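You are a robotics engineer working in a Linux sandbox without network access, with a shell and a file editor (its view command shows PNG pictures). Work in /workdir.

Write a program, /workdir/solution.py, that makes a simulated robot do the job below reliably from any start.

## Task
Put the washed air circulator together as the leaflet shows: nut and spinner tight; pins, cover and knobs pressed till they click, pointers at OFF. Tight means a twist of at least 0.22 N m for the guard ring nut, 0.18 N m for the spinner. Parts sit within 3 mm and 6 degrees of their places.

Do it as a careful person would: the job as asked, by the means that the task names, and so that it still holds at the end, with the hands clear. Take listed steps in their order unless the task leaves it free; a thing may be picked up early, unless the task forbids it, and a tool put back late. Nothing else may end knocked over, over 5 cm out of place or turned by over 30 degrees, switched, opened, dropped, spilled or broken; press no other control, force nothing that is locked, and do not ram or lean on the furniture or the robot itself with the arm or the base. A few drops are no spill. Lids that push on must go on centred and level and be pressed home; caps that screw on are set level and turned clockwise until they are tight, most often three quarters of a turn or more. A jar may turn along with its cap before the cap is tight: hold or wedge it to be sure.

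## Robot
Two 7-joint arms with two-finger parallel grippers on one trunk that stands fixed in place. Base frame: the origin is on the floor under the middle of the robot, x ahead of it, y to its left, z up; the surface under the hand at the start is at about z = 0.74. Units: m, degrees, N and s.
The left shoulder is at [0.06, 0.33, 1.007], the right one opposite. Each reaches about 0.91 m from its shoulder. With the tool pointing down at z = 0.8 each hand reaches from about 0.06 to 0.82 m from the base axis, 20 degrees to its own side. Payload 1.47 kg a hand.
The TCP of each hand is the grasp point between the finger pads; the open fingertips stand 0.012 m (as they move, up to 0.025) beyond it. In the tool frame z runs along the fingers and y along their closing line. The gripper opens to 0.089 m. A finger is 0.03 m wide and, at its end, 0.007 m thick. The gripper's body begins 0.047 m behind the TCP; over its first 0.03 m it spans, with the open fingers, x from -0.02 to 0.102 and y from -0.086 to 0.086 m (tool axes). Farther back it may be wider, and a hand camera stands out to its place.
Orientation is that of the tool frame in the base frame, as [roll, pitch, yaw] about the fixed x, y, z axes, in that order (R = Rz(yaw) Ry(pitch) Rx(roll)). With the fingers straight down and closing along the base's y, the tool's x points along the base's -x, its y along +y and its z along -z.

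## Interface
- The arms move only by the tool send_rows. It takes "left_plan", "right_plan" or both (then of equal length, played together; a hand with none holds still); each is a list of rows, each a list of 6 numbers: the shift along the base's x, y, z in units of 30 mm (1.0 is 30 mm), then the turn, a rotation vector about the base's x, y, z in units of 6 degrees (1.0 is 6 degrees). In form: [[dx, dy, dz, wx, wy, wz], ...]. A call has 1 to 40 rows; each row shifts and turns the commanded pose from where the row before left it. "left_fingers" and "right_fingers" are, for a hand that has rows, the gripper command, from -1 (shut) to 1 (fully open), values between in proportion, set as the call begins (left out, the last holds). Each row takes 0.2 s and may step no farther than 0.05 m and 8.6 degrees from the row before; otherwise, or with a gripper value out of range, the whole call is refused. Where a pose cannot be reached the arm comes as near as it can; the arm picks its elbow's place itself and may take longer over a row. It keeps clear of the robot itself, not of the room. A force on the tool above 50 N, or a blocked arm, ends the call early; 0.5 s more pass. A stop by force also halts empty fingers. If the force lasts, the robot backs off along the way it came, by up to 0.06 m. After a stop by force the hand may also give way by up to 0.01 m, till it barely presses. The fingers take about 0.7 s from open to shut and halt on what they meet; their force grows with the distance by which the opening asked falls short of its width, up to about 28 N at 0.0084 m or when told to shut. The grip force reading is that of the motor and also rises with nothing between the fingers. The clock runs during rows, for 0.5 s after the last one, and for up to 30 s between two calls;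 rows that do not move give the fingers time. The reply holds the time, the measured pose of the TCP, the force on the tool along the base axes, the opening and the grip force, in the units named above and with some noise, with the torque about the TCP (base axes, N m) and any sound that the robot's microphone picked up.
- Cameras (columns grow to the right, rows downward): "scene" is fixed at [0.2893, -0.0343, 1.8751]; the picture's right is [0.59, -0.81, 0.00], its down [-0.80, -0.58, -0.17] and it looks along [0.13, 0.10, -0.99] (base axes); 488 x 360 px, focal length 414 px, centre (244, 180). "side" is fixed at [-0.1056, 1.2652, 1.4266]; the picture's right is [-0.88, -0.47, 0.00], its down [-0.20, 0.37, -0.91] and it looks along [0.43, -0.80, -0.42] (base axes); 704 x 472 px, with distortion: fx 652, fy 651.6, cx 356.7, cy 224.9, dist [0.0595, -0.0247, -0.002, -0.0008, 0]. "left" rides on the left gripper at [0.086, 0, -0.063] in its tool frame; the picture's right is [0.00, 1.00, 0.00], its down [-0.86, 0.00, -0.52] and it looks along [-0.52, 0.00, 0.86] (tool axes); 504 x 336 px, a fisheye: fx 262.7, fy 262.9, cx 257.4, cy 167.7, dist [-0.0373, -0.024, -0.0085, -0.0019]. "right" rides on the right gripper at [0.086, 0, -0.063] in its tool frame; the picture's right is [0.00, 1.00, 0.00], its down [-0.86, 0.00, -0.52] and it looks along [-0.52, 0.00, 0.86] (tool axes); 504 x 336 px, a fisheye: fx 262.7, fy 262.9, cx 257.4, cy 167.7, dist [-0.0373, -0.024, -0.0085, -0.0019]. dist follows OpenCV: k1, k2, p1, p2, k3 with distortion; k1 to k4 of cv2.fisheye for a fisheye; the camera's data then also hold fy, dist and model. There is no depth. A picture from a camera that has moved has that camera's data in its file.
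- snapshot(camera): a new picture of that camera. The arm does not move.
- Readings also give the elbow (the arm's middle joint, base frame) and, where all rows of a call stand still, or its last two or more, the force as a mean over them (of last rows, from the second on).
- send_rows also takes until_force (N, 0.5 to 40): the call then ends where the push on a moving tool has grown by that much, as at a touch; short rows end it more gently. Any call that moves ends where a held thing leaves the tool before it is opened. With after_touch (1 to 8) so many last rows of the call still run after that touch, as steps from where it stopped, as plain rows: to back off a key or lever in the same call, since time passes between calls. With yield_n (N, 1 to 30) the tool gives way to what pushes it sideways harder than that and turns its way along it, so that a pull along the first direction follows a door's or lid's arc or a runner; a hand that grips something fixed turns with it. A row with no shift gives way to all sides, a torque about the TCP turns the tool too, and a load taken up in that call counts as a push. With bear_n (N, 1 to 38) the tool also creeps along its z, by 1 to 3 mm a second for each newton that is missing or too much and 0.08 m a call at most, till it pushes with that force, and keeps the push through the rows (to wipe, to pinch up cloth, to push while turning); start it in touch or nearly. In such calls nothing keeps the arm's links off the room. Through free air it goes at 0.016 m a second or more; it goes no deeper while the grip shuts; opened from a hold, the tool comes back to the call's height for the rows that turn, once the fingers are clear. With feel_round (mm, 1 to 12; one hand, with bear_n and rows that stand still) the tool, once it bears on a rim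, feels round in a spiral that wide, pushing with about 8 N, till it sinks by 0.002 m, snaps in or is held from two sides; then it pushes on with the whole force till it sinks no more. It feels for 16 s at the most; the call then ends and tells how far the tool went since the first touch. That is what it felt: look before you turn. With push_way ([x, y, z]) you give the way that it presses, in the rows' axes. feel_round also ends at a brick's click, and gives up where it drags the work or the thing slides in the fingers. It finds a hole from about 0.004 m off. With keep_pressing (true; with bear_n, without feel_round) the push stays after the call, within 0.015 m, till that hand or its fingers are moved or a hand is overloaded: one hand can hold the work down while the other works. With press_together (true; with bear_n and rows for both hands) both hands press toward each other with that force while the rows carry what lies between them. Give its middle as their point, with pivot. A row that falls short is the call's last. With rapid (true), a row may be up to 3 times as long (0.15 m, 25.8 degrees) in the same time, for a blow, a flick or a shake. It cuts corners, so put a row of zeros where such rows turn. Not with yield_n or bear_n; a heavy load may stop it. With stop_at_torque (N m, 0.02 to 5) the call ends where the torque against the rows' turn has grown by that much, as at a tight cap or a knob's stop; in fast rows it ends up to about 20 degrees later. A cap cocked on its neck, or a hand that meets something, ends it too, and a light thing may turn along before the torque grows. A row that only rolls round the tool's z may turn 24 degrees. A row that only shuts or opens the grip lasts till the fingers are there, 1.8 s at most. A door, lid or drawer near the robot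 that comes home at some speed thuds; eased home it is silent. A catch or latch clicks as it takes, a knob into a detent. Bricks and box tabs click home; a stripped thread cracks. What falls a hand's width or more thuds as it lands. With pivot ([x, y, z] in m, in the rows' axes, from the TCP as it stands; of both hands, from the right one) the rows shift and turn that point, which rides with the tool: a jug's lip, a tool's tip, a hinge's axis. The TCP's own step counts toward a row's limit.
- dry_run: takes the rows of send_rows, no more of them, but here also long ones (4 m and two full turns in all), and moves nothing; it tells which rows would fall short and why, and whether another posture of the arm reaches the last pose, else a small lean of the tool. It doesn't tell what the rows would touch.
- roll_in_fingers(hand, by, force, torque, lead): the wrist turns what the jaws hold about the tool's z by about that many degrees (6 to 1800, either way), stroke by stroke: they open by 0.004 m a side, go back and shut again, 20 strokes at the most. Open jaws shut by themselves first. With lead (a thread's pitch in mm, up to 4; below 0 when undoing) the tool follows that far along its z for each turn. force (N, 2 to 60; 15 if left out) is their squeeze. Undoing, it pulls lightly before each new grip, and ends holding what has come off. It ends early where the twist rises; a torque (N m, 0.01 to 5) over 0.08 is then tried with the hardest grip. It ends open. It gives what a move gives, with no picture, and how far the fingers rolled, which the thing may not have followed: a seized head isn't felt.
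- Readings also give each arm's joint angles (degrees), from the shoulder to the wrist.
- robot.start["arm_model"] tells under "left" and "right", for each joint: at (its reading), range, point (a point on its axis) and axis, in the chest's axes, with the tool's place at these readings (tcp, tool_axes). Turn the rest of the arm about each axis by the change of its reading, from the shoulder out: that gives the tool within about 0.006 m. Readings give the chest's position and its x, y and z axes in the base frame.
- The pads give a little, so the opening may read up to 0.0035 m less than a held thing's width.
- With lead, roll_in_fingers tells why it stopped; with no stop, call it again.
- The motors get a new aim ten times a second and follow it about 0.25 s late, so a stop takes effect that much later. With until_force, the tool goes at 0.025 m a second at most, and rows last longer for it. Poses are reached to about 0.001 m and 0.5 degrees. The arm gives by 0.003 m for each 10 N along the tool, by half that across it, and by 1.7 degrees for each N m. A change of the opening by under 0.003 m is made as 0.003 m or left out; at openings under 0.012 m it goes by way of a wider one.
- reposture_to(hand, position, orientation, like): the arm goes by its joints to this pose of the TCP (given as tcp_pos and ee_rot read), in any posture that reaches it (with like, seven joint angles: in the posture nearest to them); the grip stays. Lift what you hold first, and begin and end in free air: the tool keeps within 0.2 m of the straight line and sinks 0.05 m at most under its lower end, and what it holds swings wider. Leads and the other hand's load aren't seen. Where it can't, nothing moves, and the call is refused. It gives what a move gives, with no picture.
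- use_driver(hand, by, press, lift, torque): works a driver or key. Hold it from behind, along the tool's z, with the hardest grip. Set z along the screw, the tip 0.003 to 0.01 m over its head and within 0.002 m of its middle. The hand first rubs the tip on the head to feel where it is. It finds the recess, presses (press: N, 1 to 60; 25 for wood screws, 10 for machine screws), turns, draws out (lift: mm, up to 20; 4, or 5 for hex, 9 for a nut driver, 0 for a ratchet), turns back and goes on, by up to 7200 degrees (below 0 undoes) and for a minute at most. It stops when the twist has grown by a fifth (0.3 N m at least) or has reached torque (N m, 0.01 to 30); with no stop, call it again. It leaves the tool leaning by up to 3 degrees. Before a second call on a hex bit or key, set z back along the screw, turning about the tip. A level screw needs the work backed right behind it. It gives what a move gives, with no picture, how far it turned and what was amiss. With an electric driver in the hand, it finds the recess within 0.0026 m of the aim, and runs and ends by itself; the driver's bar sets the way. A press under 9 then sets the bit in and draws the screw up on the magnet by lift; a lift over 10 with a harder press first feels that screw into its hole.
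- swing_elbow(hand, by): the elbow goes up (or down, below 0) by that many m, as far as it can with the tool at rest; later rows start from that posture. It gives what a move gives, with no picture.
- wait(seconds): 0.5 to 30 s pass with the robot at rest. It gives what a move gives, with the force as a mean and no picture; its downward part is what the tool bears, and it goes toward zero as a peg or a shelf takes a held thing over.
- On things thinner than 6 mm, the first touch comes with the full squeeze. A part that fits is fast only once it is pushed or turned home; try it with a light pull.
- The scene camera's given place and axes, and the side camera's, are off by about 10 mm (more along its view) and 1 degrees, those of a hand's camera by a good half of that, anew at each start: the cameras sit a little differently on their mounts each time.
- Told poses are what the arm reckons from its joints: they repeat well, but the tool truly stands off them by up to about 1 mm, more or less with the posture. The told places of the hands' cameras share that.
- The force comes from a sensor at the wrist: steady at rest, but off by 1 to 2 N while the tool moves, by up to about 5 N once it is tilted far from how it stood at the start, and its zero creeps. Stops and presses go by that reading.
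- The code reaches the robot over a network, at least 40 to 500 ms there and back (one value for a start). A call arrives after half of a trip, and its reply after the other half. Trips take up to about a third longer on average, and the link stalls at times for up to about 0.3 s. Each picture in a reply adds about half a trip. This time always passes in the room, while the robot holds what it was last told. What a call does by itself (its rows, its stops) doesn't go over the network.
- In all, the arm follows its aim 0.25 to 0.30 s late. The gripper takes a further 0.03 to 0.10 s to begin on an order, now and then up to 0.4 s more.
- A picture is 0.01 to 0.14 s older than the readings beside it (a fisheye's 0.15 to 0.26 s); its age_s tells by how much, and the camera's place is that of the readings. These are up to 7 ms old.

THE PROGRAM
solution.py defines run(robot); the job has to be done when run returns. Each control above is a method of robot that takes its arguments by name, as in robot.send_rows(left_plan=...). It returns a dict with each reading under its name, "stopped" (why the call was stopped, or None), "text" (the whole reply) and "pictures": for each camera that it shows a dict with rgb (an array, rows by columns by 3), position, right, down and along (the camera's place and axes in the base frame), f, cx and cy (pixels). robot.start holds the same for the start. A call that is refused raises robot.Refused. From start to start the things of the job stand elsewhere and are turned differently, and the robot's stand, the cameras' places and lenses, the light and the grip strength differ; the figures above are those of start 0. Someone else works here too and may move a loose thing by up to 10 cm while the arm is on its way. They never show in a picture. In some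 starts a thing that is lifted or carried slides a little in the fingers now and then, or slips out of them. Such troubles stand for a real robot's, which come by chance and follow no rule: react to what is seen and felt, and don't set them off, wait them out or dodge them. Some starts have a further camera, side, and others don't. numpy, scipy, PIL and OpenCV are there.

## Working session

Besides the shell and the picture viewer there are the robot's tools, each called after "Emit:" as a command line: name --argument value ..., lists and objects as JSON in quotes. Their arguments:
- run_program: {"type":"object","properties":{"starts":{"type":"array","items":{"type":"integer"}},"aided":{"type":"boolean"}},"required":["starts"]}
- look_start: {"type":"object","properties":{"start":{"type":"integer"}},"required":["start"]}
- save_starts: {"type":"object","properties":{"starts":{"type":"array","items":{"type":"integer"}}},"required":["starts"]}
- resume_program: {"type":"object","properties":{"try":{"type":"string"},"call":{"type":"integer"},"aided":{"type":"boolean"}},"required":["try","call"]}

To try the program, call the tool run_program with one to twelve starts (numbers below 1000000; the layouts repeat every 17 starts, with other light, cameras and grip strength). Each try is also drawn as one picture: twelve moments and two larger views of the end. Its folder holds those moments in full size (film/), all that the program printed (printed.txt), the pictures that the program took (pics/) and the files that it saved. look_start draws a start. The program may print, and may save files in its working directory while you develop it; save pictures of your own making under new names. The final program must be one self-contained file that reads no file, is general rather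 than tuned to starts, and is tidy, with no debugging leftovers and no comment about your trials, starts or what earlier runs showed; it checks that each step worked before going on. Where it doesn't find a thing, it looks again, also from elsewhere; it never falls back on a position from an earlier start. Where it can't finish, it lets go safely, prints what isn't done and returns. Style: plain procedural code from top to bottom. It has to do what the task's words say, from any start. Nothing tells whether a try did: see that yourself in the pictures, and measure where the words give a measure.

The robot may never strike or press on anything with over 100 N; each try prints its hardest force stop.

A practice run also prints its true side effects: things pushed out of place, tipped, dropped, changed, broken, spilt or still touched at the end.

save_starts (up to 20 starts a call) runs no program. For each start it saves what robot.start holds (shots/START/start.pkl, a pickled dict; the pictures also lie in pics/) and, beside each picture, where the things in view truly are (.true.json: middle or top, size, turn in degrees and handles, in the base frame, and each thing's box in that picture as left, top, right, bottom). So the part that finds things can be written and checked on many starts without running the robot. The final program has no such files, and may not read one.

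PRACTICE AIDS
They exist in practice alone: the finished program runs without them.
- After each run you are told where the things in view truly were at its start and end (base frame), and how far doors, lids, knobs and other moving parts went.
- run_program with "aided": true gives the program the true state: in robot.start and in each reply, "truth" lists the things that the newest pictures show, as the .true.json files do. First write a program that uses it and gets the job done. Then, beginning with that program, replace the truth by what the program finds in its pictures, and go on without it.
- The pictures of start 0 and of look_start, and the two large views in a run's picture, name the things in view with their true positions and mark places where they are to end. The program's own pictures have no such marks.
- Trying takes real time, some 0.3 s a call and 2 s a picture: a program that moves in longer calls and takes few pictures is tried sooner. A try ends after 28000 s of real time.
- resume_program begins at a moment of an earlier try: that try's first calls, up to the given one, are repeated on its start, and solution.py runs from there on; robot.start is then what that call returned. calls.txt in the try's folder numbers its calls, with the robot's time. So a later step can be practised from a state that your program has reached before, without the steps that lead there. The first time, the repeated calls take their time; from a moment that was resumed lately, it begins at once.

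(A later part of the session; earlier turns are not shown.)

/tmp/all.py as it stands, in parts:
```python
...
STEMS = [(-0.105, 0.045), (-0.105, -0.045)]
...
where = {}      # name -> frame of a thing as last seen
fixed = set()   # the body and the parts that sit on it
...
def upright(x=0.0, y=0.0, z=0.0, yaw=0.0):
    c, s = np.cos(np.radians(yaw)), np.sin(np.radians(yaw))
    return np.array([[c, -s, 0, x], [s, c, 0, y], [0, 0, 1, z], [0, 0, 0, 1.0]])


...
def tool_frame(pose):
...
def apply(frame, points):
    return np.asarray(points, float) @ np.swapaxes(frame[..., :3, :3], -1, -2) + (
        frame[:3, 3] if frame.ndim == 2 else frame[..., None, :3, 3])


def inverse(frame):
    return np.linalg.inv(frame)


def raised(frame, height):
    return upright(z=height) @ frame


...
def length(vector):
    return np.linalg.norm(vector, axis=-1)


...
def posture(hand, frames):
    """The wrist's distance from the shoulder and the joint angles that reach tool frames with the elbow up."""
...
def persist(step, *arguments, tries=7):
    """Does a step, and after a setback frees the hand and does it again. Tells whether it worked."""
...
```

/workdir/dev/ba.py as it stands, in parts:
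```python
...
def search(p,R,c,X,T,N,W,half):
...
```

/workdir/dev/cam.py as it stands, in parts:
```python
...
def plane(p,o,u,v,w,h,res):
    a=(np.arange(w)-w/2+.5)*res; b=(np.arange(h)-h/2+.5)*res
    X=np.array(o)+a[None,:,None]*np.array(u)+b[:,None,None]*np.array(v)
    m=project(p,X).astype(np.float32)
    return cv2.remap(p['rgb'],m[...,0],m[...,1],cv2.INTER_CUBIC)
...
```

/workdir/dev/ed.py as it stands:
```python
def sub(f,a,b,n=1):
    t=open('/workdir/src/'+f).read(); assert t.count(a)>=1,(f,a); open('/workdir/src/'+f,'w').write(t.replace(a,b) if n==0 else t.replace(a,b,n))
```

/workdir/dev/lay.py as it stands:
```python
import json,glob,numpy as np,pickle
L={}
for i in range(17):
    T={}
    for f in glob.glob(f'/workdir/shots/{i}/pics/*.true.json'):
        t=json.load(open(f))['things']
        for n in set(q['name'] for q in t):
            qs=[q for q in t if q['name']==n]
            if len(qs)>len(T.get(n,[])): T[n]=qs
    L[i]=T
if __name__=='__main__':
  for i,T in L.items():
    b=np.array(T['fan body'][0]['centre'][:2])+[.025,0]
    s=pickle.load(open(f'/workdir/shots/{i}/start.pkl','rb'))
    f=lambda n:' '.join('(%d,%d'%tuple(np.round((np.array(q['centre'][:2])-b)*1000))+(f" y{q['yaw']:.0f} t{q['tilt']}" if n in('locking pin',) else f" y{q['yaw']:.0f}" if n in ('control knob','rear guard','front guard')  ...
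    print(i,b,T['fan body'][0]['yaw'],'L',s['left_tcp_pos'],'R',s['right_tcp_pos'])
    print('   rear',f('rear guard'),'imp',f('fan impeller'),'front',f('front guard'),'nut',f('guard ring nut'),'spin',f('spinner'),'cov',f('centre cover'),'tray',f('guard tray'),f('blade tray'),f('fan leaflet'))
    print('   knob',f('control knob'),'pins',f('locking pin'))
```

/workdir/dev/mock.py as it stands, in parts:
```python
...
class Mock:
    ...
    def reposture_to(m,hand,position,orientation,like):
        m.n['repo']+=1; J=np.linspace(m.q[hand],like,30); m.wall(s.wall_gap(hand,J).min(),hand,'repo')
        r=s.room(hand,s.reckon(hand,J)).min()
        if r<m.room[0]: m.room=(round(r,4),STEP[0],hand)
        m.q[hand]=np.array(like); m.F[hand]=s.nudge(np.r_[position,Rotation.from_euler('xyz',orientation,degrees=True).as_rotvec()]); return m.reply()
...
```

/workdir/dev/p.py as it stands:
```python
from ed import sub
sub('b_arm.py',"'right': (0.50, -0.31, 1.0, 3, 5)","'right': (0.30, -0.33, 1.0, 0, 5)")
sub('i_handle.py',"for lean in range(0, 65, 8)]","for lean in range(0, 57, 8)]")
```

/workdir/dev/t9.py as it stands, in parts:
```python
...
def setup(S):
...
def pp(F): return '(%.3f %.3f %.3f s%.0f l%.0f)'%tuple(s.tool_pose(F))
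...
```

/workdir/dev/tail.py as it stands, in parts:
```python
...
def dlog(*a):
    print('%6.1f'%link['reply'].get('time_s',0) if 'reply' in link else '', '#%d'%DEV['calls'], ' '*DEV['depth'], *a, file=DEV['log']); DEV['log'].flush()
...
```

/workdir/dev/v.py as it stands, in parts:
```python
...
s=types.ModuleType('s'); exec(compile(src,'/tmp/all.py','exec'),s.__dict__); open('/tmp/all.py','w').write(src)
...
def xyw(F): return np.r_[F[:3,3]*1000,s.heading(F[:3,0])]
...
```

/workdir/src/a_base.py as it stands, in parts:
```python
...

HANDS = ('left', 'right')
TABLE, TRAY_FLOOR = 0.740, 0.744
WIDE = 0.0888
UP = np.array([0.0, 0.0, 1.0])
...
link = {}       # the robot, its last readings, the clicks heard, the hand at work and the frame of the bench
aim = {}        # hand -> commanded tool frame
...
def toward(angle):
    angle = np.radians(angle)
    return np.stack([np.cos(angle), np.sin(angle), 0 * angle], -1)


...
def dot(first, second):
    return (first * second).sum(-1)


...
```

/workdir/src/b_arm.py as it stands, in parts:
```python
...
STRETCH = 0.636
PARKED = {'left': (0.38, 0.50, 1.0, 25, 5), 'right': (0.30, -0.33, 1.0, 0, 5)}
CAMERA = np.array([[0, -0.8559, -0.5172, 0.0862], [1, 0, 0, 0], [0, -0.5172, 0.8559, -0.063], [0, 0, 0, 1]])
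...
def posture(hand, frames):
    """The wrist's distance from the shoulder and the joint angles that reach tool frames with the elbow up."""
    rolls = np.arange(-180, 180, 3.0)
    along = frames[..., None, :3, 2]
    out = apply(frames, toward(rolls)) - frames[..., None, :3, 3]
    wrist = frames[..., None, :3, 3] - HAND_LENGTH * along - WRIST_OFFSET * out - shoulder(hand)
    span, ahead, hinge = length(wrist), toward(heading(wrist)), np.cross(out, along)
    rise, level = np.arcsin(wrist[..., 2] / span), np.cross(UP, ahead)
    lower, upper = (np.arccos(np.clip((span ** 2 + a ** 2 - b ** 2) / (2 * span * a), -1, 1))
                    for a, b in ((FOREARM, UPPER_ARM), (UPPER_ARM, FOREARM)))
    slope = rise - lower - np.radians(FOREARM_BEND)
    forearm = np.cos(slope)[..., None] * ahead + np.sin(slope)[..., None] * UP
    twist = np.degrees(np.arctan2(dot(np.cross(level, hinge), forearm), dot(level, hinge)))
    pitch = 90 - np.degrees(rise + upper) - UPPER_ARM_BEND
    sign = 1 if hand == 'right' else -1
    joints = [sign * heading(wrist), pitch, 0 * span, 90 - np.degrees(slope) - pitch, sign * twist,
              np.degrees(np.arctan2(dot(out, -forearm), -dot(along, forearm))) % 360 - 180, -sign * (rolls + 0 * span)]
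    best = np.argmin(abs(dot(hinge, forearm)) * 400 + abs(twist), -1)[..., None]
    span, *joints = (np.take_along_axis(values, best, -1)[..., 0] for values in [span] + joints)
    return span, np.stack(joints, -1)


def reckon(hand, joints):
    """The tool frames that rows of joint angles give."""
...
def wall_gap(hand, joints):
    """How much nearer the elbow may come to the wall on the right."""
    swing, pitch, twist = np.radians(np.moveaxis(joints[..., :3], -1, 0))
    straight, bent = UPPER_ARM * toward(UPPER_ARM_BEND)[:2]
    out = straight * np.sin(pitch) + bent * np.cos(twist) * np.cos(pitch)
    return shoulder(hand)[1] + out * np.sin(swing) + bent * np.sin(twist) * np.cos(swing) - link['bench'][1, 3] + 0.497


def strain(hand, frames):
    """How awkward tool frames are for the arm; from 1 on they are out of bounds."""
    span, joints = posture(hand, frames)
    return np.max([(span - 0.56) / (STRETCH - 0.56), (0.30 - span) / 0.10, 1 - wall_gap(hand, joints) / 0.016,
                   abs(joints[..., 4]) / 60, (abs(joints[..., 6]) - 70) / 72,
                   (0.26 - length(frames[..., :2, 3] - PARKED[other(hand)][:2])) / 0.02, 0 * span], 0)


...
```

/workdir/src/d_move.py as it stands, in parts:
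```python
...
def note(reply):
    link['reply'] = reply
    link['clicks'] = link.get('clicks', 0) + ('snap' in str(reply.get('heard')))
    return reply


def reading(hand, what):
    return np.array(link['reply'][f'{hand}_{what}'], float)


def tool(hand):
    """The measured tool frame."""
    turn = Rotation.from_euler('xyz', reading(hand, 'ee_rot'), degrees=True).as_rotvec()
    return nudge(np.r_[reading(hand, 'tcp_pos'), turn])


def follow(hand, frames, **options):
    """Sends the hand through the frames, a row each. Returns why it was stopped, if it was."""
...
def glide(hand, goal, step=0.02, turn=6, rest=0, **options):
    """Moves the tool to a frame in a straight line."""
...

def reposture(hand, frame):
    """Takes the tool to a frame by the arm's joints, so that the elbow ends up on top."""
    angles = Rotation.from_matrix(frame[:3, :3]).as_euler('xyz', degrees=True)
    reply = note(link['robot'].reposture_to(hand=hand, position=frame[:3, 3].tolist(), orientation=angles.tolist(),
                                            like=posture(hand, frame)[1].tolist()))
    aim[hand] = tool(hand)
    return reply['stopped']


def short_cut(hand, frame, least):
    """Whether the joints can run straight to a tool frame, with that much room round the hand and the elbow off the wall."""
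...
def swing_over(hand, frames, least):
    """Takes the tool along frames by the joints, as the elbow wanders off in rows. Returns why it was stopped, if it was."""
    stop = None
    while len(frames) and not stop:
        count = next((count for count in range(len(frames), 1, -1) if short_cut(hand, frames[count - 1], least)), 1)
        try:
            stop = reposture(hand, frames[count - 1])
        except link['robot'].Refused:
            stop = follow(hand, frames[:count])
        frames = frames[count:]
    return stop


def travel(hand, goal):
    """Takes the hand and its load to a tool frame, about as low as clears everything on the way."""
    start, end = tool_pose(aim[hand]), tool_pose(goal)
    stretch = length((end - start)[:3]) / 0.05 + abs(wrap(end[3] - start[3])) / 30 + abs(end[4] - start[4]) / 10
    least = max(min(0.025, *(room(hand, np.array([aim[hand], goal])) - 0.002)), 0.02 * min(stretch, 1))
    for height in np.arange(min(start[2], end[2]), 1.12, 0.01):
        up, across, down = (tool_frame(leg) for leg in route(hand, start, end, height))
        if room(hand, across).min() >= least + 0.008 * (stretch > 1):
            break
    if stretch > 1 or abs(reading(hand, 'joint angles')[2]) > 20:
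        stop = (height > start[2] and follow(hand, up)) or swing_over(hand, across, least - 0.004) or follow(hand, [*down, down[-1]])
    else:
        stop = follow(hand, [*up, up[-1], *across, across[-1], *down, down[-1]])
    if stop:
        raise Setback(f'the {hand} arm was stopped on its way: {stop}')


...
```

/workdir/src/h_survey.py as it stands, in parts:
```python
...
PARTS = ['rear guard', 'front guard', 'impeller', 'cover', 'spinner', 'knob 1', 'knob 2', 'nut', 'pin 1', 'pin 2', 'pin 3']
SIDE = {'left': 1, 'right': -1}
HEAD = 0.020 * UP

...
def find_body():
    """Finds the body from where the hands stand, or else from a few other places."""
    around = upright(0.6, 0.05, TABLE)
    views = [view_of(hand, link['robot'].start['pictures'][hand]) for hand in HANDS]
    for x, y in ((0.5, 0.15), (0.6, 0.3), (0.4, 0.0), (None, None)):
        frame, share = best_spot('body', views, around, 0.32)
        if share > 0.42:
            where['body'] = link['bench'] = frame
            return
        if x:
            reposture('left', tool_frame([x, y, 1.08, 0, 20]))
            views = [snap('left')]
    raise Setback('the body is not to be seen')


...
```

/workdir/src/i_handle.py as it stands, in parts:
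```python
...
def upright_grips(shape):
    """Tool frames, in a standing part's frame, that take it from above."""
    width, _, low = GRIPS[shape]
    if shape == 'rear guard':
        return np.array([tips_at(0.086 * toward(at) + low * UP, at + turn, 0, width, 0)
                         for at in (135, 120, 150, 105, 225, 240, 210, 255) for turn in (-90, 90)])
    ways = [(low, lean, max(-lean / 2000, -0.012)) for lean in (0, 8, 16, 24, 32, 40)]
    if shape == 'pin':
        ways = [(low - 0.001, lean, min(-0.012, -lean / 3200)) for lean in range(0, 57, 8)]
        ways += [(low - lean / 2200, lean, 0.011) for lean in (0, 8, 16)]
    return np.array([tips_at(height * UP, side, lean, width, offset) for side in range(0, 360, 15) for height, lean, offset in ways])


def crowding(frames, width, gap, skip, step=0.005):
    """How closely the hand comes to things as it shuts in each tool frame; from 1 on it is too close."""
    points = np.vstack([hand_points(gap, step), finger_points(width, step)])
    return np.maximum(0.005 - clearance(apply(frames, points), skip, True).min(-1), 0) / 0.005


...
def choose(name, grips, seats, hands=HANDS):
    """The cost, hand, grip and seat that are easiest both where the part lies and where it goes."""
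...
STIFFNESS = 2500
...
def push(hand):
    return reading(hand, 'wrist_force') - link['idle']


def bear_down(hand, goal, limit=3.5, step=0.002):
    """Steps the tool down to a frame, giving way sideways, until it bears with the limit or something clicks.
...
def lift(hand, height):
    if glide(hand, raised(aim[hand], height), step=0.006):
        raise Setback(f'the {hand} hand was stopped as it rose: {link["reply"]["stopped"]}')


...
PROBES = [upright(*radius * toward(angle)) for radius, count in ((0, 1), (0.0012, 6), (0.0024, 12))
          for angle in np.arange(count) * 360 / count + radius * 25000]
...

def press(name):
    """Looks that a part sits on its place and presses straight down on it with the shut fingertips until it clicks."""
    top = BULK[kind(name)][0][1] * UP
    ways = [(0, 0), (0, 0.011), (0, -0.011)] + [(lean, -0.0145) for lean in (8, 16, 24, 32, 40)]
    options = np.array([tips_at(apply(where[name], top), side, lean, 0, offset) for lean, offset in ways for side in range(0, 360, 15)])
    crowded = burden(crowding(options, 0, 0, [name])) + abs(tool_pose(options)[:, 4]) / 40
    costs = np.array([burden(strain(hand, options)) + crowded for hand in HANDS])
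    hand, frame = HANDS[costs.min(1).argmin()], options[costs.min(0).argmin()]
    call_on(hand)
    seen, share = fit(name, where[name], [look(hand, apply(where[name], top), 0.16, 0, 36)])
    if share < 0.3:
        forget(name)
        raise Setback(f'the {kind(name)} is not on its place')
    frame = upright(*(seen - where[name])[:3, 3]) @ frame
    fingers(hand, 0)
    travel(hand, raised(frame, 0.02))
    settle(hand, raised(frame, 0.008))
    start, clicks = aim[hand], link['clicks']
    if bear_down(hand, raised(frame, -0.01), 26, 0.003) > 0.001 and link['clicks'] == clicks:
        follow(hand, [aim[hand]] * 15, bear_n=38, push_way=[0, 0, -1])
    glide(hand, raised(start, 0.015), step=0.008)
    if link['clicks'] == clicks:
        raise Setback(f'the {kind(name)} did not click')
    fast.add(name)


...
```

```bash
cd /workdir/dev && cat > t38.py <<'EOF'
from t9 import *
import re
for d in sorted(glob.glob('/workdir/runs/025_start*'),key=lambda d:int(d.split('start')[1])):
    S=int(d.split('start')[1]); setup(S); prev={}; step=''; run=None
    for l in open(d+'/log.txt'):
        m=re.search(r'> (\w+)',l)
        if m: step=m.group(1)
        m=re.search(r'#(\d+) +\. (\w+) (\w) .*\(([-\d.]+) ([-\d.]+) ([-\d.]+) s(-?\d+) l(-?\d+)\).*q3 (-?\d+) q7 (-?\d+)',l)
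        if not m: continue
        h={'l':'left','r':'right'}[m.group(3)]; p=np.array([float(x) for x in m.group(4,5,6,7,8)]); q=s.posture(h,s.tool_frame(p))[1]; q3,q7=map(int,m.group(9,10))
        if h in prev and m.group(2)=='send':
            p0,q0,a0,b0=prev[h]
            if (min(abs(q[5]),abs(q0[5]))<14 or q[5]*q0[5]<0) and s.length(p[:3]-p0[:3])>0.015:
                print(S,'#'+m.group(1),step[:8].ljust(8),h[0],'z %.3f>%.3f l%d>%d'%(p0[2],p[2],p0[4],p[4]),'q5,6 (%d %d)>(%d %d)'%(*q0[4:6],*q[4:6]),'q3 %d>%d'%(a0,q3),'dq7 %d>%d'%(b0-q0[6],q7-q[6]))
        prev[h]=p,q,q3,q7
EOF
python t38.py > /tmp/t38.txt; wc -l /tmp/t38.txt; awk 'NR<=200' /tmp/t38.txt | grep -v "q3 -\?[0-4]>-\?[0-4] " | head -90
```

```text
180 /tmp/t38.txt
0 #633 let_go   r z 0.774>0.804 l-16>-16 q5,6 (35 12)>(28 16) q3 14>11 dq7 3>1
0 #661 insert   r z 0.833>0.834 l52>4 q5,6 (-63 -49)>(2 32) q3 2>-26 dq7 -2>169
0 #1075 insert   r z 0.831>0.832 l57>1 q5,6 (-59 -53)>(0 36) q3 2>-38 dq7 0>163
2 #1038 insert   r z 0.832>0.833 l57>21 q5,6 (41 -64)>(-25 9) q3 1>-92 dq7 -1>-62
2 #1183 pick     r z 0.967>0.837 l40>40 q5,6 (-40 14)>(48 -30) q3 0>39 dq7 1>154
2 #1195 insert   r z 0.822>1.011 l40>40 q5,6 (41 -32)>(-30 22) q3 39>54 dq7 151>99
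2 #1204 put_back r z 1.046>0.964 l42>42 q5,6 (0 19)>(0 8) q3 93>93 dq7 163>139
2 #1207 let_go   r z 0.964>0.994 l42>42 q5,6 (0 8)>(0 12) q3 93>91 dq7 139>144
3 #305 grasp    r z 0.818>0.796 l40>40 q5,6 (25 8)>(28 7) q3 4>5 dq7 7>9
3 #314 regard   r z 0.774>0.804 l40>40 q5,6 (31 6)>(28 7) q3 6>5 dq7 12>10
3 #315 insert   r z 0.804>0.964 l40>40 q5,6 (28 7)>(12 23) q3 5>1 dq7 10>1
3 #578 grasp    r z 0.861>0.838 l40>40 q5,6 (2 -2)>(-1 -5) q3 7>8 dq7 -3>-7
3 #587 regard   r z 0.816>0.846 l40>40 q5,6 (-1 -8)>(-1 -4) q3 8>8 dq7 -7>-6
3 #588 insert   r z 0.846>1.016 l40>40 q5,6 (-1 -4)>(9 18) q3 8>8 dq7 -6>4
4 #1233 pick     r z 0.967>0.836 l40>40 q5,6 (-42 15)>(49 -30) q3 2>33 dq7 1>151
4 #1245 insert   r z 0.822>1.012 l40>40 q5,6 (43 -32)>(-32 23) q3 33>-1 dq7 149>1
5 #839 pick     r z 0.958>0.837 l32>32 q5,6 (10 15)>(0 -9) q3 -1>-12 dq7 0>-77
5 #841 grasp    r z 0.837>0.814 l32>32 q5,6 (0 -9)>(-24 -15) q3 -12>-14 dq7 -77>-119
5 #851 regard   r z 0.792>0.822 l32>32 q5,6 (-17 -19)>(-2 -13) q3 -20>-13 dq7 -125>-95
5 #852 insert   r z 0.822>0.993 l32>32 q5,6 (-2 -13)>(7 22) q3 -13>-2 dq7 -95>0
5 #1041 insert   r z 1.011>1.009 l56>56 q5,6 (74 -26)>(16 10) q3 12>-11 dq7 3>-10
5 #1042 insert   r z 1.009>0.940 l56>56 q5,6 (16 10)>(25 3) q3 -11>-4 dq7 -10>-7
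5 #1144 put_back r z 0.929>0.949 l55>55 q5,6 (16 4)>(16 6) q3 -6>-7 dq7 -15>-14
5 #1145 put_back r z 0.949>1.010 l55>55 q5,6 (16 6)>(13 12) q3 -7>-12 dq7 -14>-11
5 #1147 put_back r z 1.010>1.010 l55>56 q5,6 (13 12)>(73 -25) q3 -12>5 dq7 -11>3
5 #1197 insert   r z 1.009>1.010 l56>56 q5,6 (74 -26)>(10 10) q3 14>-12 dq7 6>-17
5 #1198 insert   r z 1.010>0.940 l56>56 q5,6 (10 10)>(23 3) q3 -12>-4 dq7 -17>-11
5 #1289 put_back r z 0.929>0.949 l56>56 q5,6 (28 3)>(22 4) q3 -5>-7 dq7 -5>-9
5 #1290 put_back r z 0.949>1.010 l56>55 q5,6 (22 4)>(13 12) q3 -7>-12 dq7 -9>-12
5 #1292 put_back r z 1.010>1.009 l55>56 q5,6 (13 12)>(74 -26) q3 -12>7 dq7 -12>2
5 #1347 insert   r z 1.008>1.010 l56>56 q5,6 (74 -26)>(16 10) q3 13>-5 dq7 6>-7
5 #1348 insert   r z 1.010>0.941 l56>56 q5,6 (16 10)>(25 3) q3 -5>2 dq7 -7>-3
5 #1447 put_back r z 0.949>1.008 l56>56 q5,6 (28 5)>(18 10) q3 -2>-6 dq7 0>-4
5 #1449 put_back r z 1.008>1.007 l56>56 q5,6 (18 10)>(70 -25) q3 -6>8 dq7 -4>3
5 #1497 insert   r z 1.010>1.010 l56>56 q5,6 (74 -26)>(16 10) q3 15>-8 dq7 7>-10
5 #1498 insert   r z 1.010>0.940 l56>56 q5,6 (16 10)>(28 3) q3 -8>0 dq7 -10>-4
5 #1601 put_back r z 0.951>1.009 l56>55 q5,6 (30 6)>(21 14) q3 0>-7 dq7 1>-5
5 #1603 put_back r z 1.009>1.010 l55>56 q5,6 (21 14)>(74 -26) q3 -7>17 dq7 -5>8
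5 #1660 insert   r z 1.011>1.010 l48>48 q5,6 (-44 4)>(5 8) q3 2>66 dq7 -156>-155
5 #1664 put_back r z 1.027>0.945 l49>49 q5,6 (5 8)>(1 -2) q3 80>82 dq7 -158>-135
5 #1667 let_go   r z 0.944>0.974 l49>49 q5,6 (1 -2)>(2 1) q3 82>83 dq7 -135>-140
7 #12 calibrat l z 0.948>0.917 l45>45 q5,6 (0 -9)>(0 -16) q3 -2>-7 dq7 -6>-1
7 #14 calibrat l z 0.917>0.947 l45>45 q5,6 (0 -16)>(0 -9) q3 -7>-1 dq7 -1>-5
7 #108 let_go   r z 0.859>0.840 l40>40 q5,6 (0 -11)>(0 -14) q3 4>6 dq7 -10>-10
7 #1051 pick     r z 0.967>0.837 l32>32 q5,6 (19 22)>(-2 -10) q3 -1>-72 dq7 0>-55
7 #1053 grasp    r z 0.837>0.814 l32>32 q5,6 (-2 -10)>(-51 -19) q3 -72>-91 dq7 -55>-90
7 #1063 insert   r z 0.822>1.012 l32>32 q5,6 (-57 -18)>(16 30) q3 -86>2 dq7 -96>0
7 #1099 press    l z 0.981>0.962 l36>36 q5,6 (0 13)>(0 10) q3 6>5 dq7 0>1
8 #379 press    r z 0.842>0.889 l36>36 q5,6 (-1 -16)>(0 -6) q3 6>-1 dq7 -2>0
8 #917 study_pi r z 0.883>0.823 l30>30 q5,6 (0 3)>(0 -8) q3 3>-5 dq7 -2>6
9 #487 pick     r z 0.922>0.822 l40>40 q5,6 (-20 7)>(0 -5) q3 -2>-9 dq7 1>23
9 #489 grasp    r z 0.822>0.798 l40>40 q5,6 (0 -5)>(0 -7) q3 -9>-12 dq7 23>24
9 #498 regard   r z 0.777>0.807 l40>40 q5,6 (0 -10)>(0 -7) q3 -13>-11 dq7 24>23
9 #499 insert   r z 0.807>0.967 l40>40 q5,6 (0 -7)>(-14 13) q3 -11>1 dq7 23>3
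9 #640 grasp    r z 0.861>0.838 l40>40 q5,6 (0 -2)>(0 -5) q3 16>15 dq7 -8>-8
9 #649 regard   r z 0.815>0.846 l40>40 q5,6 (0 -7)>(0 -4) q3 15>15 dq7 -8>-8
9 #650 insert   r z 0.846>1.015 l40>40 q5,6 (0 -4)>(18 19) q3 15>16 dq7 -8>10
12 #645 grasp    r z 0.861>0.838 l32>32 q5,6 (24 7)>(31 5) q3 4>6 dq7 3>8
12 #654 regard   r z 0.816>0.846 l32>32 q5,6 (0 0)>(27 6) q3 7>5 dq7 -20>6
12 #655 insert   r z 0.846>1.016 l32>32 q5,6 (27 6)>(8 29) q3 5>-2 dq7 6>-2
12 #849 pick     r z 0.997>0.867 l40>40 q5,6 (27 14)>(-56 -22) q3 -2>-81 dq7 0>-93
12 #888 regard   r z 0.792>0.822 l24>24 q5,6 (1 -3)>(38 4) q3 10>1 dq7 -46>-1
12 #1080 insert   r z 1.011>1.011 l48>49 q5,6 (51 7)>(28 10) q3 1>-19 dq7 155>191
12 #1089 put_back r z 1.053>0.956 l49>50 q5,6 (22 14)>(57 3) q3 -69>-60 dq7 176>178
12 #1092 let_go   r z 0.956>0.986 l50>49 q5,6 (57 3)>(38 6) q3 -60>-62 dq7 178>167
14 #512 pick     r z 0.922>0.821 l40>40 q5,6 (32 11)>(1 -2) q3 1>11 dq7 0>-34
14 #514 grasp    r z 0.821>0.799 l40>40 q5,6 (1 -2)>(0 -5) q3 11>15 dq7 -34>-36
14 #523 regard   r z 0.777>0.807 l40>40 q5,6 (0 -7)>(0 -4) q3 17>14 dq7 -37>-35
14 #524 insert   r z 0.807>0.967 l40>40 q5,6 (0 -4)>(22 16) q3 14>-2 dq7 -35>-2
14 #660 grasp    r z 0.862>0.838 l40>40 q5,6 (0 -2)>(0 -5) q3 16>16 dq7 -8>-9
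14 #667 recover  r z 0.823>0.851 l40>40 q5,6 (0 -7)>(0 -3) q3 16>16 dq7 -9>-8
14 #686 grasp    r z 0.861>0.839 l40>40 q5,6 (0 -1)>(0 -4) q3 11>11 dq7 -8>-9
14 #695 regard   r z 0.816>0.846 l40>40 q5,6 (0 -6)>(0 -3) q3 11>11 dq7 -9>-8
14 #696 insert   r z 0.846>1.016 l40>40 q5,6 (0 -3)>(10 19) q3 11>10 dq7 -8>3
16 #277 grasp    r z 0.818>0.795 l40>40 q5,6 (23 7)>(26 5) q3 4>5 dq7 5>8
16 #286 regard   r z 0.772>0.804 l40>40 q5,6 (29 4)>(26 6) q3 5>4 dq7 10>8
16 #567 grasp    r z 0.862>0.838 l40>40 q5,6 (-1 -3)>(0 -6) q3 7>5 dq7 -1>-1
16 #576 regard   r z 0.816>0.847 l40>40 q5,6 (0 -9)>(0 -5) q3 5>5 dq7 -1>0
16 #577 insert   r z 0.847>1.016 l40>40 q5,6 (0 -5)>(4 17) q3 5>8 dq7 0>2
```

```bash
cd /workdir/dev && cat t36.py && cp -r ../src /tmp/src_025 && cp -r ../src /workdir/dev/src_025 && python - <<'EOF'
from ed import sub
sub('b_arm.py','''def strain(hand, frames):
    """How awkward tool frames are for the arm; from 1 on they are out of bounds."""
    span, joints = posture(hand, frames)
    return np.max([(span - 0.56) / (STRETCH - 0.56), (0.30 - span) / 0.10, 1 - wall_gap(hand, joints) / 0.016,
                   abs(joints[..., 4]) / 60, (abs(joints[..., 6]) - 70) / 72,
''','''def lock(hand, frames, joints):
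    """How wildly the wrist rolls at a small move, as it does when it is nearly straight and the tool points out of the arm's plane."""
    skew = dot(frames[..., :3, 2], toward(90 - SIDE[hand] * joints[..., 0]))
    return np.degrees(abs(skew)) / (7 + (joints[..., 5] + 6) ** 2 / 50)


def strain(hand, frames):
    """How awkward tool frames are for the arm; from 1 on they are out of bounds."""
    span, joints = posture(hand, frames)
    return np.max([(span - 0.56) / (STRETCH - 0.56), (0.30 - span) / 0.10, 1 - wall_gap(hand, joints) / 0.016,
                   abs(joints[..., 4]) / 60, (abs(joints[..., 6]) - 70) / 72, lock(hand, frames, joints),
''')
sub('b_arm.py',"    sign = 1 if hand == 'right' else -1\n","    sign = -SIDE[hand]\n")
sub('h_survey.py',"SIDE = {'left': 1, 'right': -1}\n","")
sub('a_base.py',"HANDS = ('left', 'right')\n","HANDS = ('left', 'right')\nSIDE = {'left': 1, 'right': -1}\n")
sub('i_handle.py',"for lean in range(0, 57, 8)]","for lean in range(0, 41, 8)]")
sub('d_move.py','''def reposture(hand, frame):
    """Takes the tool to a frame by the arm's joints, so that the elbow ends up on top."""
    angles = Rotation.from_matrix(frame[:3, :3]).as_euler('xyz', degrees=True)
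    reply = note(link['robot'].reposture_to(hand=hand, position=frame[:3, 3].tolist(), orientation=angles.tolist(),
                                            like=posture(hand, frame)[1].tolist()))
    aim[hand] = tool(hand)
    return reply['stopped']
''','''def reposture(hand, frame, joints, halvings=0):
    """Takes the tool to a frame by the arm's joints. A way that tips the load too far to be allowed is gone in stages."""
    angles = Rotation.from_matrix(frame[:3, :3]).as_euler('xyz', degrees=True)
    try:
        note(link['robot'].reposture_to(hand=hand, position=frame[:3, 3].tolist(), orientation=angles.tolist(), like=joints.tolist()))
    except link['robot'].Refused:
        if not halvings:
            raise
        middle = (reading(hand, 'joint angles') + joints) / 2
        return reposture(hand, reckon(hand, middle[None])[0], middle, halvings - 1) or reposture(hand, frame, joints, halvings - 1)
    aim[hand] = tool(hand)
    return link['reply']['stopped']
''')
sub('d_move.py','''        count = next((count for count in range(len(frames), 1, -1) if short_cut(hand, frames[count - 1], least)), 1)
        try:
            stop = reposture(hand, frames[count - 1])
        except link['robot'].Refused:
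            stop = follow(hand, frames[:count])
        frames = frames[count:]
''','''        count, start = next((count for count in range(len(frames), 1, -1) if short_cut(hand, frames[count - 1], least)), 1), aim[hand]
        try:
            stop = reposture(hand, frames[count - 1], posture(hand, frames[count - 1])[1], 2 * (count > 1 and hand in held))
        except link['robot'].Refused:
            stop = follow(hand, frames[:count]) if aim[hand] is start else glide(hand, frames[count - 1])
        frames = frames[count:]
''')
sub('d_move.py','''def travel(hand, goal):
''','''def climb(hand, frames, least):
    """Takes the tool straight up or down along frames: in rows, but by the joints where the wrist would flip over."""
    if lock(hand, frames, posture(hand, frames)[1]).max() > 0.6:
        return swing_over(hand, frames, least) or follow(hand, frames[[-1, -1]])
    return follow(hand, [*frames, frames[-1]])


def travel(hand, goal):
''')
sub('d_move.py','''        stop = (height > start[2] and follow(hand, up)) or swing_over(hand, across, least - 0.004) or follow(hand, [*down, down[-1]])
''','''        if height > start[2]:
            climb(hand, up, least - 0.004)
        stop = link['reply']['stopped'] or swing_over(hand, across, least - 0.004) or climb(hand, down, least - 0.004)
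''')
sub('h_survey.py',"            reposture('left', tool_frame([x, y, 1.08, 0, 20]))\n","            frame = tool_frame([x, y, 1.08, 0, 20])\n            reposture('left', frame, posture('left', frame)[1])\n")
EOF
python t36.py 0.23,-0.33 $(seq 0 16) 2>&1 | cut -c1-250
```

```text
from t9 import *
park=tuple(map(float,sys.argv[1].split(',')))
for S in map(int,sys.argv[2:]):
    setup(S); B=s.where['body']; s.fixed.add('body'); s.PARKED['right']=park+(1.0,3,5); out=[]
    for n,seats in (('knob 1',s.upright(*s.STEMS[0],0.028)[None]),('knob 2',s.upright(*s.STEMS[1],0.028)[None]),('rear guard',s.upright(z=0.1)[None]),('nut',s.all_round(s.upright(z=.11))),('impeller',s.all_round(s.upright(z=.124))),('spinner',s.all_round(s.upright(z=.157))),('front guard',s.upright(z=.136)[None]),('cover',s.all_round(s.upright(z=.184)))):
        c,h,g,seat=s.choose(n,s.upright_grips(s.kind(n)),B@seats)
        out.append('%s %s%.1f'%(n[:3]+n[-1],h[0].upper(),c)); 
        if n!='cover': s.where[n]=seat; s.fixed.add(n)
    for m in s.PINS: s.where.pop(m,0)
    for lug in (0,1,2):
      o='lug%d'%lug
      for k in (0,2):
        s.where['pin 1']=s.raised(s.where[f'socket {k}'],0.003)
        c,h,g,seat=s.choose('pin 1',s.upright_grips('pin'),s.all_round(s.where['front guard']@s.upright(*s.LUGS[lug],0.006)))
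        o+=' %s%.1f'%(h[0].upper(),c)
      out.append(o)
    print('%2d'%S,B[:2,3].round(2),' '.join(out),flush=True)
 0 [0.47 0.14] kno1 L0.5 kno2 R0.3 read L0.0 nutt L0.0 impr L0.4 spir L0.0 frod R0.1 covr L0.3 lug0 R0.4 R0.9 lug1 R0.4 R0.9 lug2 R1.1 R1.4
 1 [0.62 0.09] kno1 L0.0 kno2 R0.0 read L0.0 nutt R0.3 impr L0.0 spir L0.3 frod R0.4 covr L0.3 lug0 R0.0 R0.0 lug1 L0.5 R1.1 lug2 L0.4 L1.3
 2 [0.62 0.09] kno1 L0.2 kno2 L0.0 read L0.0 nutt R0.3 impr L0.0 spir L0.0 frod R0.4 covr L0.3 lug0 R0.0 R0.0 lug1 L0.5 R1.1 lug2 L0.4 L1.3
 3 [0.72 0.14] kno1 L0.9 kno2 R0.4 read L0.0 nutt R1.1 impr L0.3 spir L0.5 frod R1.3 covr L0.6 lug0 L0.5 R1.0 lug1 L0.8 L0.9 lug2 L0.8 L1.1
 4 [0.62 0.09] kno1 R6.4 kno2 L0.8 read L0.0 nutt R0.3 impr L0.0 spir L0.0 frod R0.4 covr L1.0 lug0 R0.0 R0.0 lug1 L0.5 R1.1 lug2 L0.4 L1.3
 5 [0.67 0.14] kno1 L0.0 kno2 R0.1 read L0.0 nutt R0.6 impr L0.1 spir L0.3 frod R0.8 covr L0.4 lug0 L0.2 R0.6 lug1 L0.6 L0.7 lug2 L0.5 L0.8
 6 [0.66 0.15] kno1 L0.0 kno2 L0.0 read L0.0 nutt L0.6 impr L0.0 spir L0.4 frod R0.8 covr L0.4 lug0 L0.1 L0.7 lug1 L0.5 L0.6 lug2 L0.4 L0.6
 7 [0.61 0.09] kno1 L0.6 kno2 R0.0 read L0.0 nutt R0.3 impr L0.0 spir L0.2 frod R0.4 covr L0.3 lug0 R0.0 R0.0 lug1 L0.4 R1.0 lug2 L0.3 R1.6
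 8 [0.47 0.14] kno1 R0.4 kno2 R0.0 read L0.0 nutt L0.0 impr L0.4 spir L0.0 frod R0.1 covr L0.3 lug0 R0.4 R0.9 lug1 R0.4 R0.9 lug2 R1.1 R1.4
 9 [0.72 0.09] kno1 L0.1 kno2 R0.2 read L0.0 nutt R0.8 impr L0.3 spir R0.8 frod R1.0 covr L0.7 lug0 R0.7 R0.7 lug1 L1.0 L1.4 lug2 L1.0 L1.6
10 [0.57 0.14] kno1 L0.0 kno2 L0.0 read L0.0 nutt L0.2 impr L0.0 spir L0.1 frod R0.4 covr L0.3 lug0 L0.0 R0.1 lug1 L0.2 R0.7 lug2 L0.2 R1.7
11 [0.67 0.09] kno1 L0.0 kno2 R0.0 read L0.0 nutt R0.5 impr L0.1 spir R0.5 frod R0.6 covr L0.5 lug0 R0.3 R0.3 lug1 L0.7 L1.0 lug2 L0.6 L1.2
12 [0.67 0.09] kno1 L0.0 kno2 R0.0 read L0.0 nutt R0.5 impr L0.1 spir R0.5 frod R0.6 covr L0.4 lug0 R0.3 R0.3 lug1 L0.7 L1.0 lug2 L0.6 L1.2
13 [0.67 0.14] kno1 L0.0 kno2 L0.0 read L0.0 nutt R0.7 impr L0.1 spir L0.1 frod R0.8 covr L0.4 lug0 L0.2 R0.6 lug1 L0.6 L0.7 lug2 L0.5 L0.8
14 [0.72 0.09] kno1 R0.5 kno2 R0.2 read L0.0 nutt R0.8 impr L0.3 spir R0.8 frod R1.0 covr L0.9 lug0 R0.7 R0.7 lug1 L0.9 L1.4 lug2 L1.0 L1.6
15 [0.67 0.09] kno1 L0.0 kno2 R0.0 read L0.0 nutt R0.5 impr L0.1 spir R0.5 frod R0.6 covr L0.4 lug0 R0.3 R0.3 lug1 L0.7 L1.0 lug2 L0.6 L1.2
16 [0.71 0.14] kno1 R1.1 kno2 L0.1 read L0.0 nutt R1.1 impr L0.2 spir L0.6 frod R1.1 covr L0.5 lug0 L0.4 R0.9 lug1 L0.9 L0.9 lug2 L0.8 L1.0
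```

```bash
cd /workdir/dev && python - <<'EOF'
from ed import sub
sub('d_move.py','''        if height > start[2]:
            climb(hand, up, least - 0.004)
        stop = link['reply']['stopped'] or swing_over(hand, across, least - 0.004) or climb(hand, down, least - 0.004)
''','''        stop = height > start[2] and climb(hand, up, least - 0.004) and link['reply']['stopped']
        stop = stop or swing_over(hand, across, least - 0.004) or climb(hand, down, least - 0.004)
''')
sub('b_arm.py',"'right': (0.30, -0.33, 1.0, 0, 5)","'right': (0.23, -0.33, 1.0, 0, 5)")
sub('i_handle.py',"    if glide(hand, raised(aim[hand], height), step=0.006):\n","    if glide(hand, raised(aim[hand], height), step=0.006) and link['reply']['stopped']:\n")
EOF
grep "choose knob" ../runs/025_start4/log.txt; cat > t39.py <<'EOF'
from t9 import *
setup(4); B=s.where['body']; s.fixed.add('body')
for n,st in (('knob 1',0),('knob 2',0),('knob 1',1),('knob 2',1)):
  print(n,xyw(s.where[n]))
  for hands in (['left'],['right']):
    c,h,g,seat=s.choose(n,s.upright_grips('knob'),B@s.upright(*s.STEMS[st],0.028)[None],hands)
    if h:
        A,C=s.where[n]@g,seat@g
        print('  ',st,'%.1f'%c,h,pp(A),pp(C),'strain %.2f %.2f'%(s.strain(h,A),s.strain(h,C)),s.posture(h,A)[1].round(),s.posture(h,C)[1].round(),s.crowding(np.array([A,C]),0.0268,0.04,[n]))
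EOF
python t39.py
```

```text
  88.7 #66     choose knob 1 cost 0.78 right (0.4536 -0.0490 0.7701 s79 l0) (0.5153 0.1358 0.7981 s-60 l0)
 136.7 #93     choose knob 1 cost 0.54 right (0.4569 -0.1312 0.7760 s-1 l8) (0.5158 0.1363 0.8000 s15 l8)
 249.8 #181     choose knob 2 cost 6.68 right (0.4559 -0.0486 0.7760 s128 l8) (0.5150 0.0457 0.8000 s-15 l8)
knob 1 [455. -50. 744. 147.]
   0 6.9 left (0.455 -0.050 0.776 s57 l8) (0.515 0.135 0.800 s-90 l8) strain 0.57 0.20 [ 46.  31.   0. 108. -11.  44. 111.] [ 21.  18.   0. 125.  12.  35. -78.] [1.28 0.  ]
   0 6.4 right (0.455 -0.050 0.776 s147 l8) (0.515 0.135 0.800 s0 l8) strain 0.74 0.12 [  33.   22.    0.  122.   11.   40. -123.] [47. 42.  0. 86. -7. 47. 51.] [1.15 0.  ]
knob 2 [ 453. -132.  744.   -9.]
   0 0.8 left (0.454 -0.132 0.777 s-9 l16) (0.516 0.135 0.801 s0 l16) strain 0.35 0.36 [ 52.  34.   0. 106. -21.  29.  60.] [ 23.  14.   0. 135. -20.  17.  42.] [0.5 0. ]
   0 0.8 right (0.454 -0.132 0.777 s6 l16) (0.516 0.135 0.801 s15 l16) strain 0.51 0.27 [ 25.  11.   0. 146. -30.   9.  48.] [ 47.  38.   0.  96. -16.  33.  45.] [0.46 0.  ]
knob 1 [455. -50. 744. 147.]
   1 6.7 left (0.456 -0.050 0.777 s12 l16) (0.514 0.044 0.801 s-135 l16) strain 0.44 0.69 [ 47.  27.   0. 117. -27.  30.  81.] [  27.   29.    0.  107.   19.   51. -120.] [1.14 0.  ]
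   1 6.3 right (0.455 -0.050 0.776 s132 l8) (0.515 0.045 0.800 s-15 l8) strain 0.53 0.16 [  33.   21.    0.  124.   12.   37. -108.] [ 41.  32.   0. 103. -10.  41.  63.] [1.18 0.  ]
knob 2 [ 453. -132.  744.   -9.]
   1 0.8 left (0.454 -0.132 0.777 s-9 l16) (0.516 0.045 0.801 s0 l16) strain 0.35 0.39 [ 52.  34.   0. 106. -21.  29.  60.] [ 33.  20.   0. 125. -24.  23.  54.] [0.5 0. ]
   1 0.8 right (0.454 -0.132 0.777 s6 l16) (0.516 0.045 0.801 s15 l16) strain 0.51 0.26 [ 25.  11.   0. 146. -30.   9.  48.] [ 40.  28.   0. 114. -16.  25.  39.] [0.46 0.  ]
```

```bash
cd /workdir/dev && python - <<'EOF'
from ed import sub
sub('i_handle.py','''def press(name):
''','''def push_home(hand, spot):
    """Pushes ever harder with the spot of the tool that touches, keeping it in place and then rocking it, until something clicks."""
    clicks, place = link['clicks'], apply(tool(hand), spot)
    for shift in PROBES[:1] * 12 + PROBES[1:7] * 2:
        back = apply(shift, place) - apply(tool(hand), spot) + push(hand) / STIFFNESS
        down = np.clip((29 - push(hand)[2]) / STIFFNESS, -0.003, 0.003)
        if follow(hand, [upright(*back[:2], -down) @ aim[hand]] * 2) or link['clicks'] > clicks:
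            return
    follow(hand, [aim[hand]] * 15, bear_n=38, push_way=[0, 0, -1])


def press(name):
''')
sub('i_handle.py','''    if bear_down(hand, raised(frame, -0.01), 26, 0.003) > 0.001 and link['clicks'] == clicks:
        follow(hand, [aim[hand]] * 15, bear_n=38, push_way=[0, 0, -1])
''','''    if bear_down(hand, raised(frame, -0.01)) > 0.001 and link['clicks'] == clicks:
        push_home(hand, apply(inverse(frame), apply(seen, top)))
''')
EOF
cat > e4.py <<'EOF'
def go():
    link['hand']='right'
    f=follow
    def g(*a,**k):
        r=f(*a,**k); T=link['reply'].get('truth') or []
        if push(a[0])[2]>1.5: dlog('      T',*['%s %s %s|'%(t['name'][:7],t['centre'],t['tilt']) for t in T if t['name'] in('front guard','fan body','rear guard') or (t['name']=='locking pin' and t['centre'][2]>0.85)])
        return r
    globals()['follow']=g; link['idle']=reading('right','wrist_force')
    persist(fit_pin,'pin 2',tries=2)
EOF
python res.py 025:1 831 e4.py; sed -n 820,828p ../runs/025_start1/calls.txt | cut -c1-120
```

```text
820 1351.3 s send_rows
821 1352.5 s send_rows
822 1353.6 s send_rows
823 1354.8 s send_rows
824 1356.7 s send_rows
825 1357.9 s send_rows
826 1360.8 s reposture_to
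827 1362.0 s send_rows
828 1364.2 s reposture_to
```

Emit:
resume_program --try "025_start1" --call 824 --aided true

```text
start 1: the program ran to its end; ended at 1395 s after 28 calls; force stops 0; side effects: none; picture: runs/028_start1/film.png
truly, at the start (base frame, m): fan body middle [0.595, 0.09, 0.82], turned -90.0 degrees; rear guard middle [0.612, 0.436, 0.764], turned -90.0 degrees; fan impeller middle [0.505, 0.29, 0.757], turned -90.0 degrees; front guard middle [0.633, -0.253, 0.771], turned -90.0 degrees; guard ring nut middle [0.695, -0.08, 0.751], turned -90.0 degrees; spinner middle [0.607, -0.1, 0.753], turned 174.0 degrees; centre cover middle [0.538, -0.058, 0.753], turned -173.0 degrees; locking pin middle [0.47, -0.215, 0.76], turned -90.0 degrees; locking pin middle [0.451, -0.287, 0.751], turned -30.0 degrees; locking pin middle [0.501, -0.327, 0.751], turned -71.0 degrees; control knob middle [0.438, 0.007, 0.748], turned -78.0 degrees; control knob middle [0.477, -0.145, 0.752], turned -90.0 degrees; guard tray middle [0.59, -0.195, 0.75], turned -90.0 degrees; blade tray middle [0.575, 0.374, 0.746], turned -90.0 degrees
truly, at the end (base frame, m): fan body middle [0.595, 0.091, 0.82], turned -92.0 degrees; rear guard middle [0.624, 0.089, 0.86], turned -92.0 degrees; fan impeller middle [0.622, 0.087, 0.877], turned -152.0 degrees; front guard middle [0.611, 0.09, 0.903], turned -92.0 degrees; guard ring nut middle [0.62, 0.09, 0.85], turned -112.0 degrees; spinner middle [0.62, 0.09, 0.899], turned -177.0 degrees; centre cover middle [0.538, -0.058, 0.753], turned -173.0 degrees; locking pin middle [0.522, 0.093, 0.885], turned -122.0 degrees; locking pin middle [0.452, -0.285, 0.751], turned 54.0 degrees; locking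 pin middle [0.666, 0.003, 0.885], turned 42.0 degrees; control knob middle [0.516, 0.139, 0.775], turned -93.0 degrees; control knob middle [0.513, 0.049, 0.775], turned -93.0 degrees; fan leaflet middle [0.871, -0.055, 0.873], turned -87.0 degrees; guard tray middle [0.59, -0.195, 0.75], turned -90.0 degrees; blade tray middle [0.575, 0.374, 0.746], turned -90.0 degrees
truly, parts that move: socket bar switch turns from -6 (shut) to 6 (open) degrees: -6 at the start, -6 to -6 on the way, -6 at the end
```

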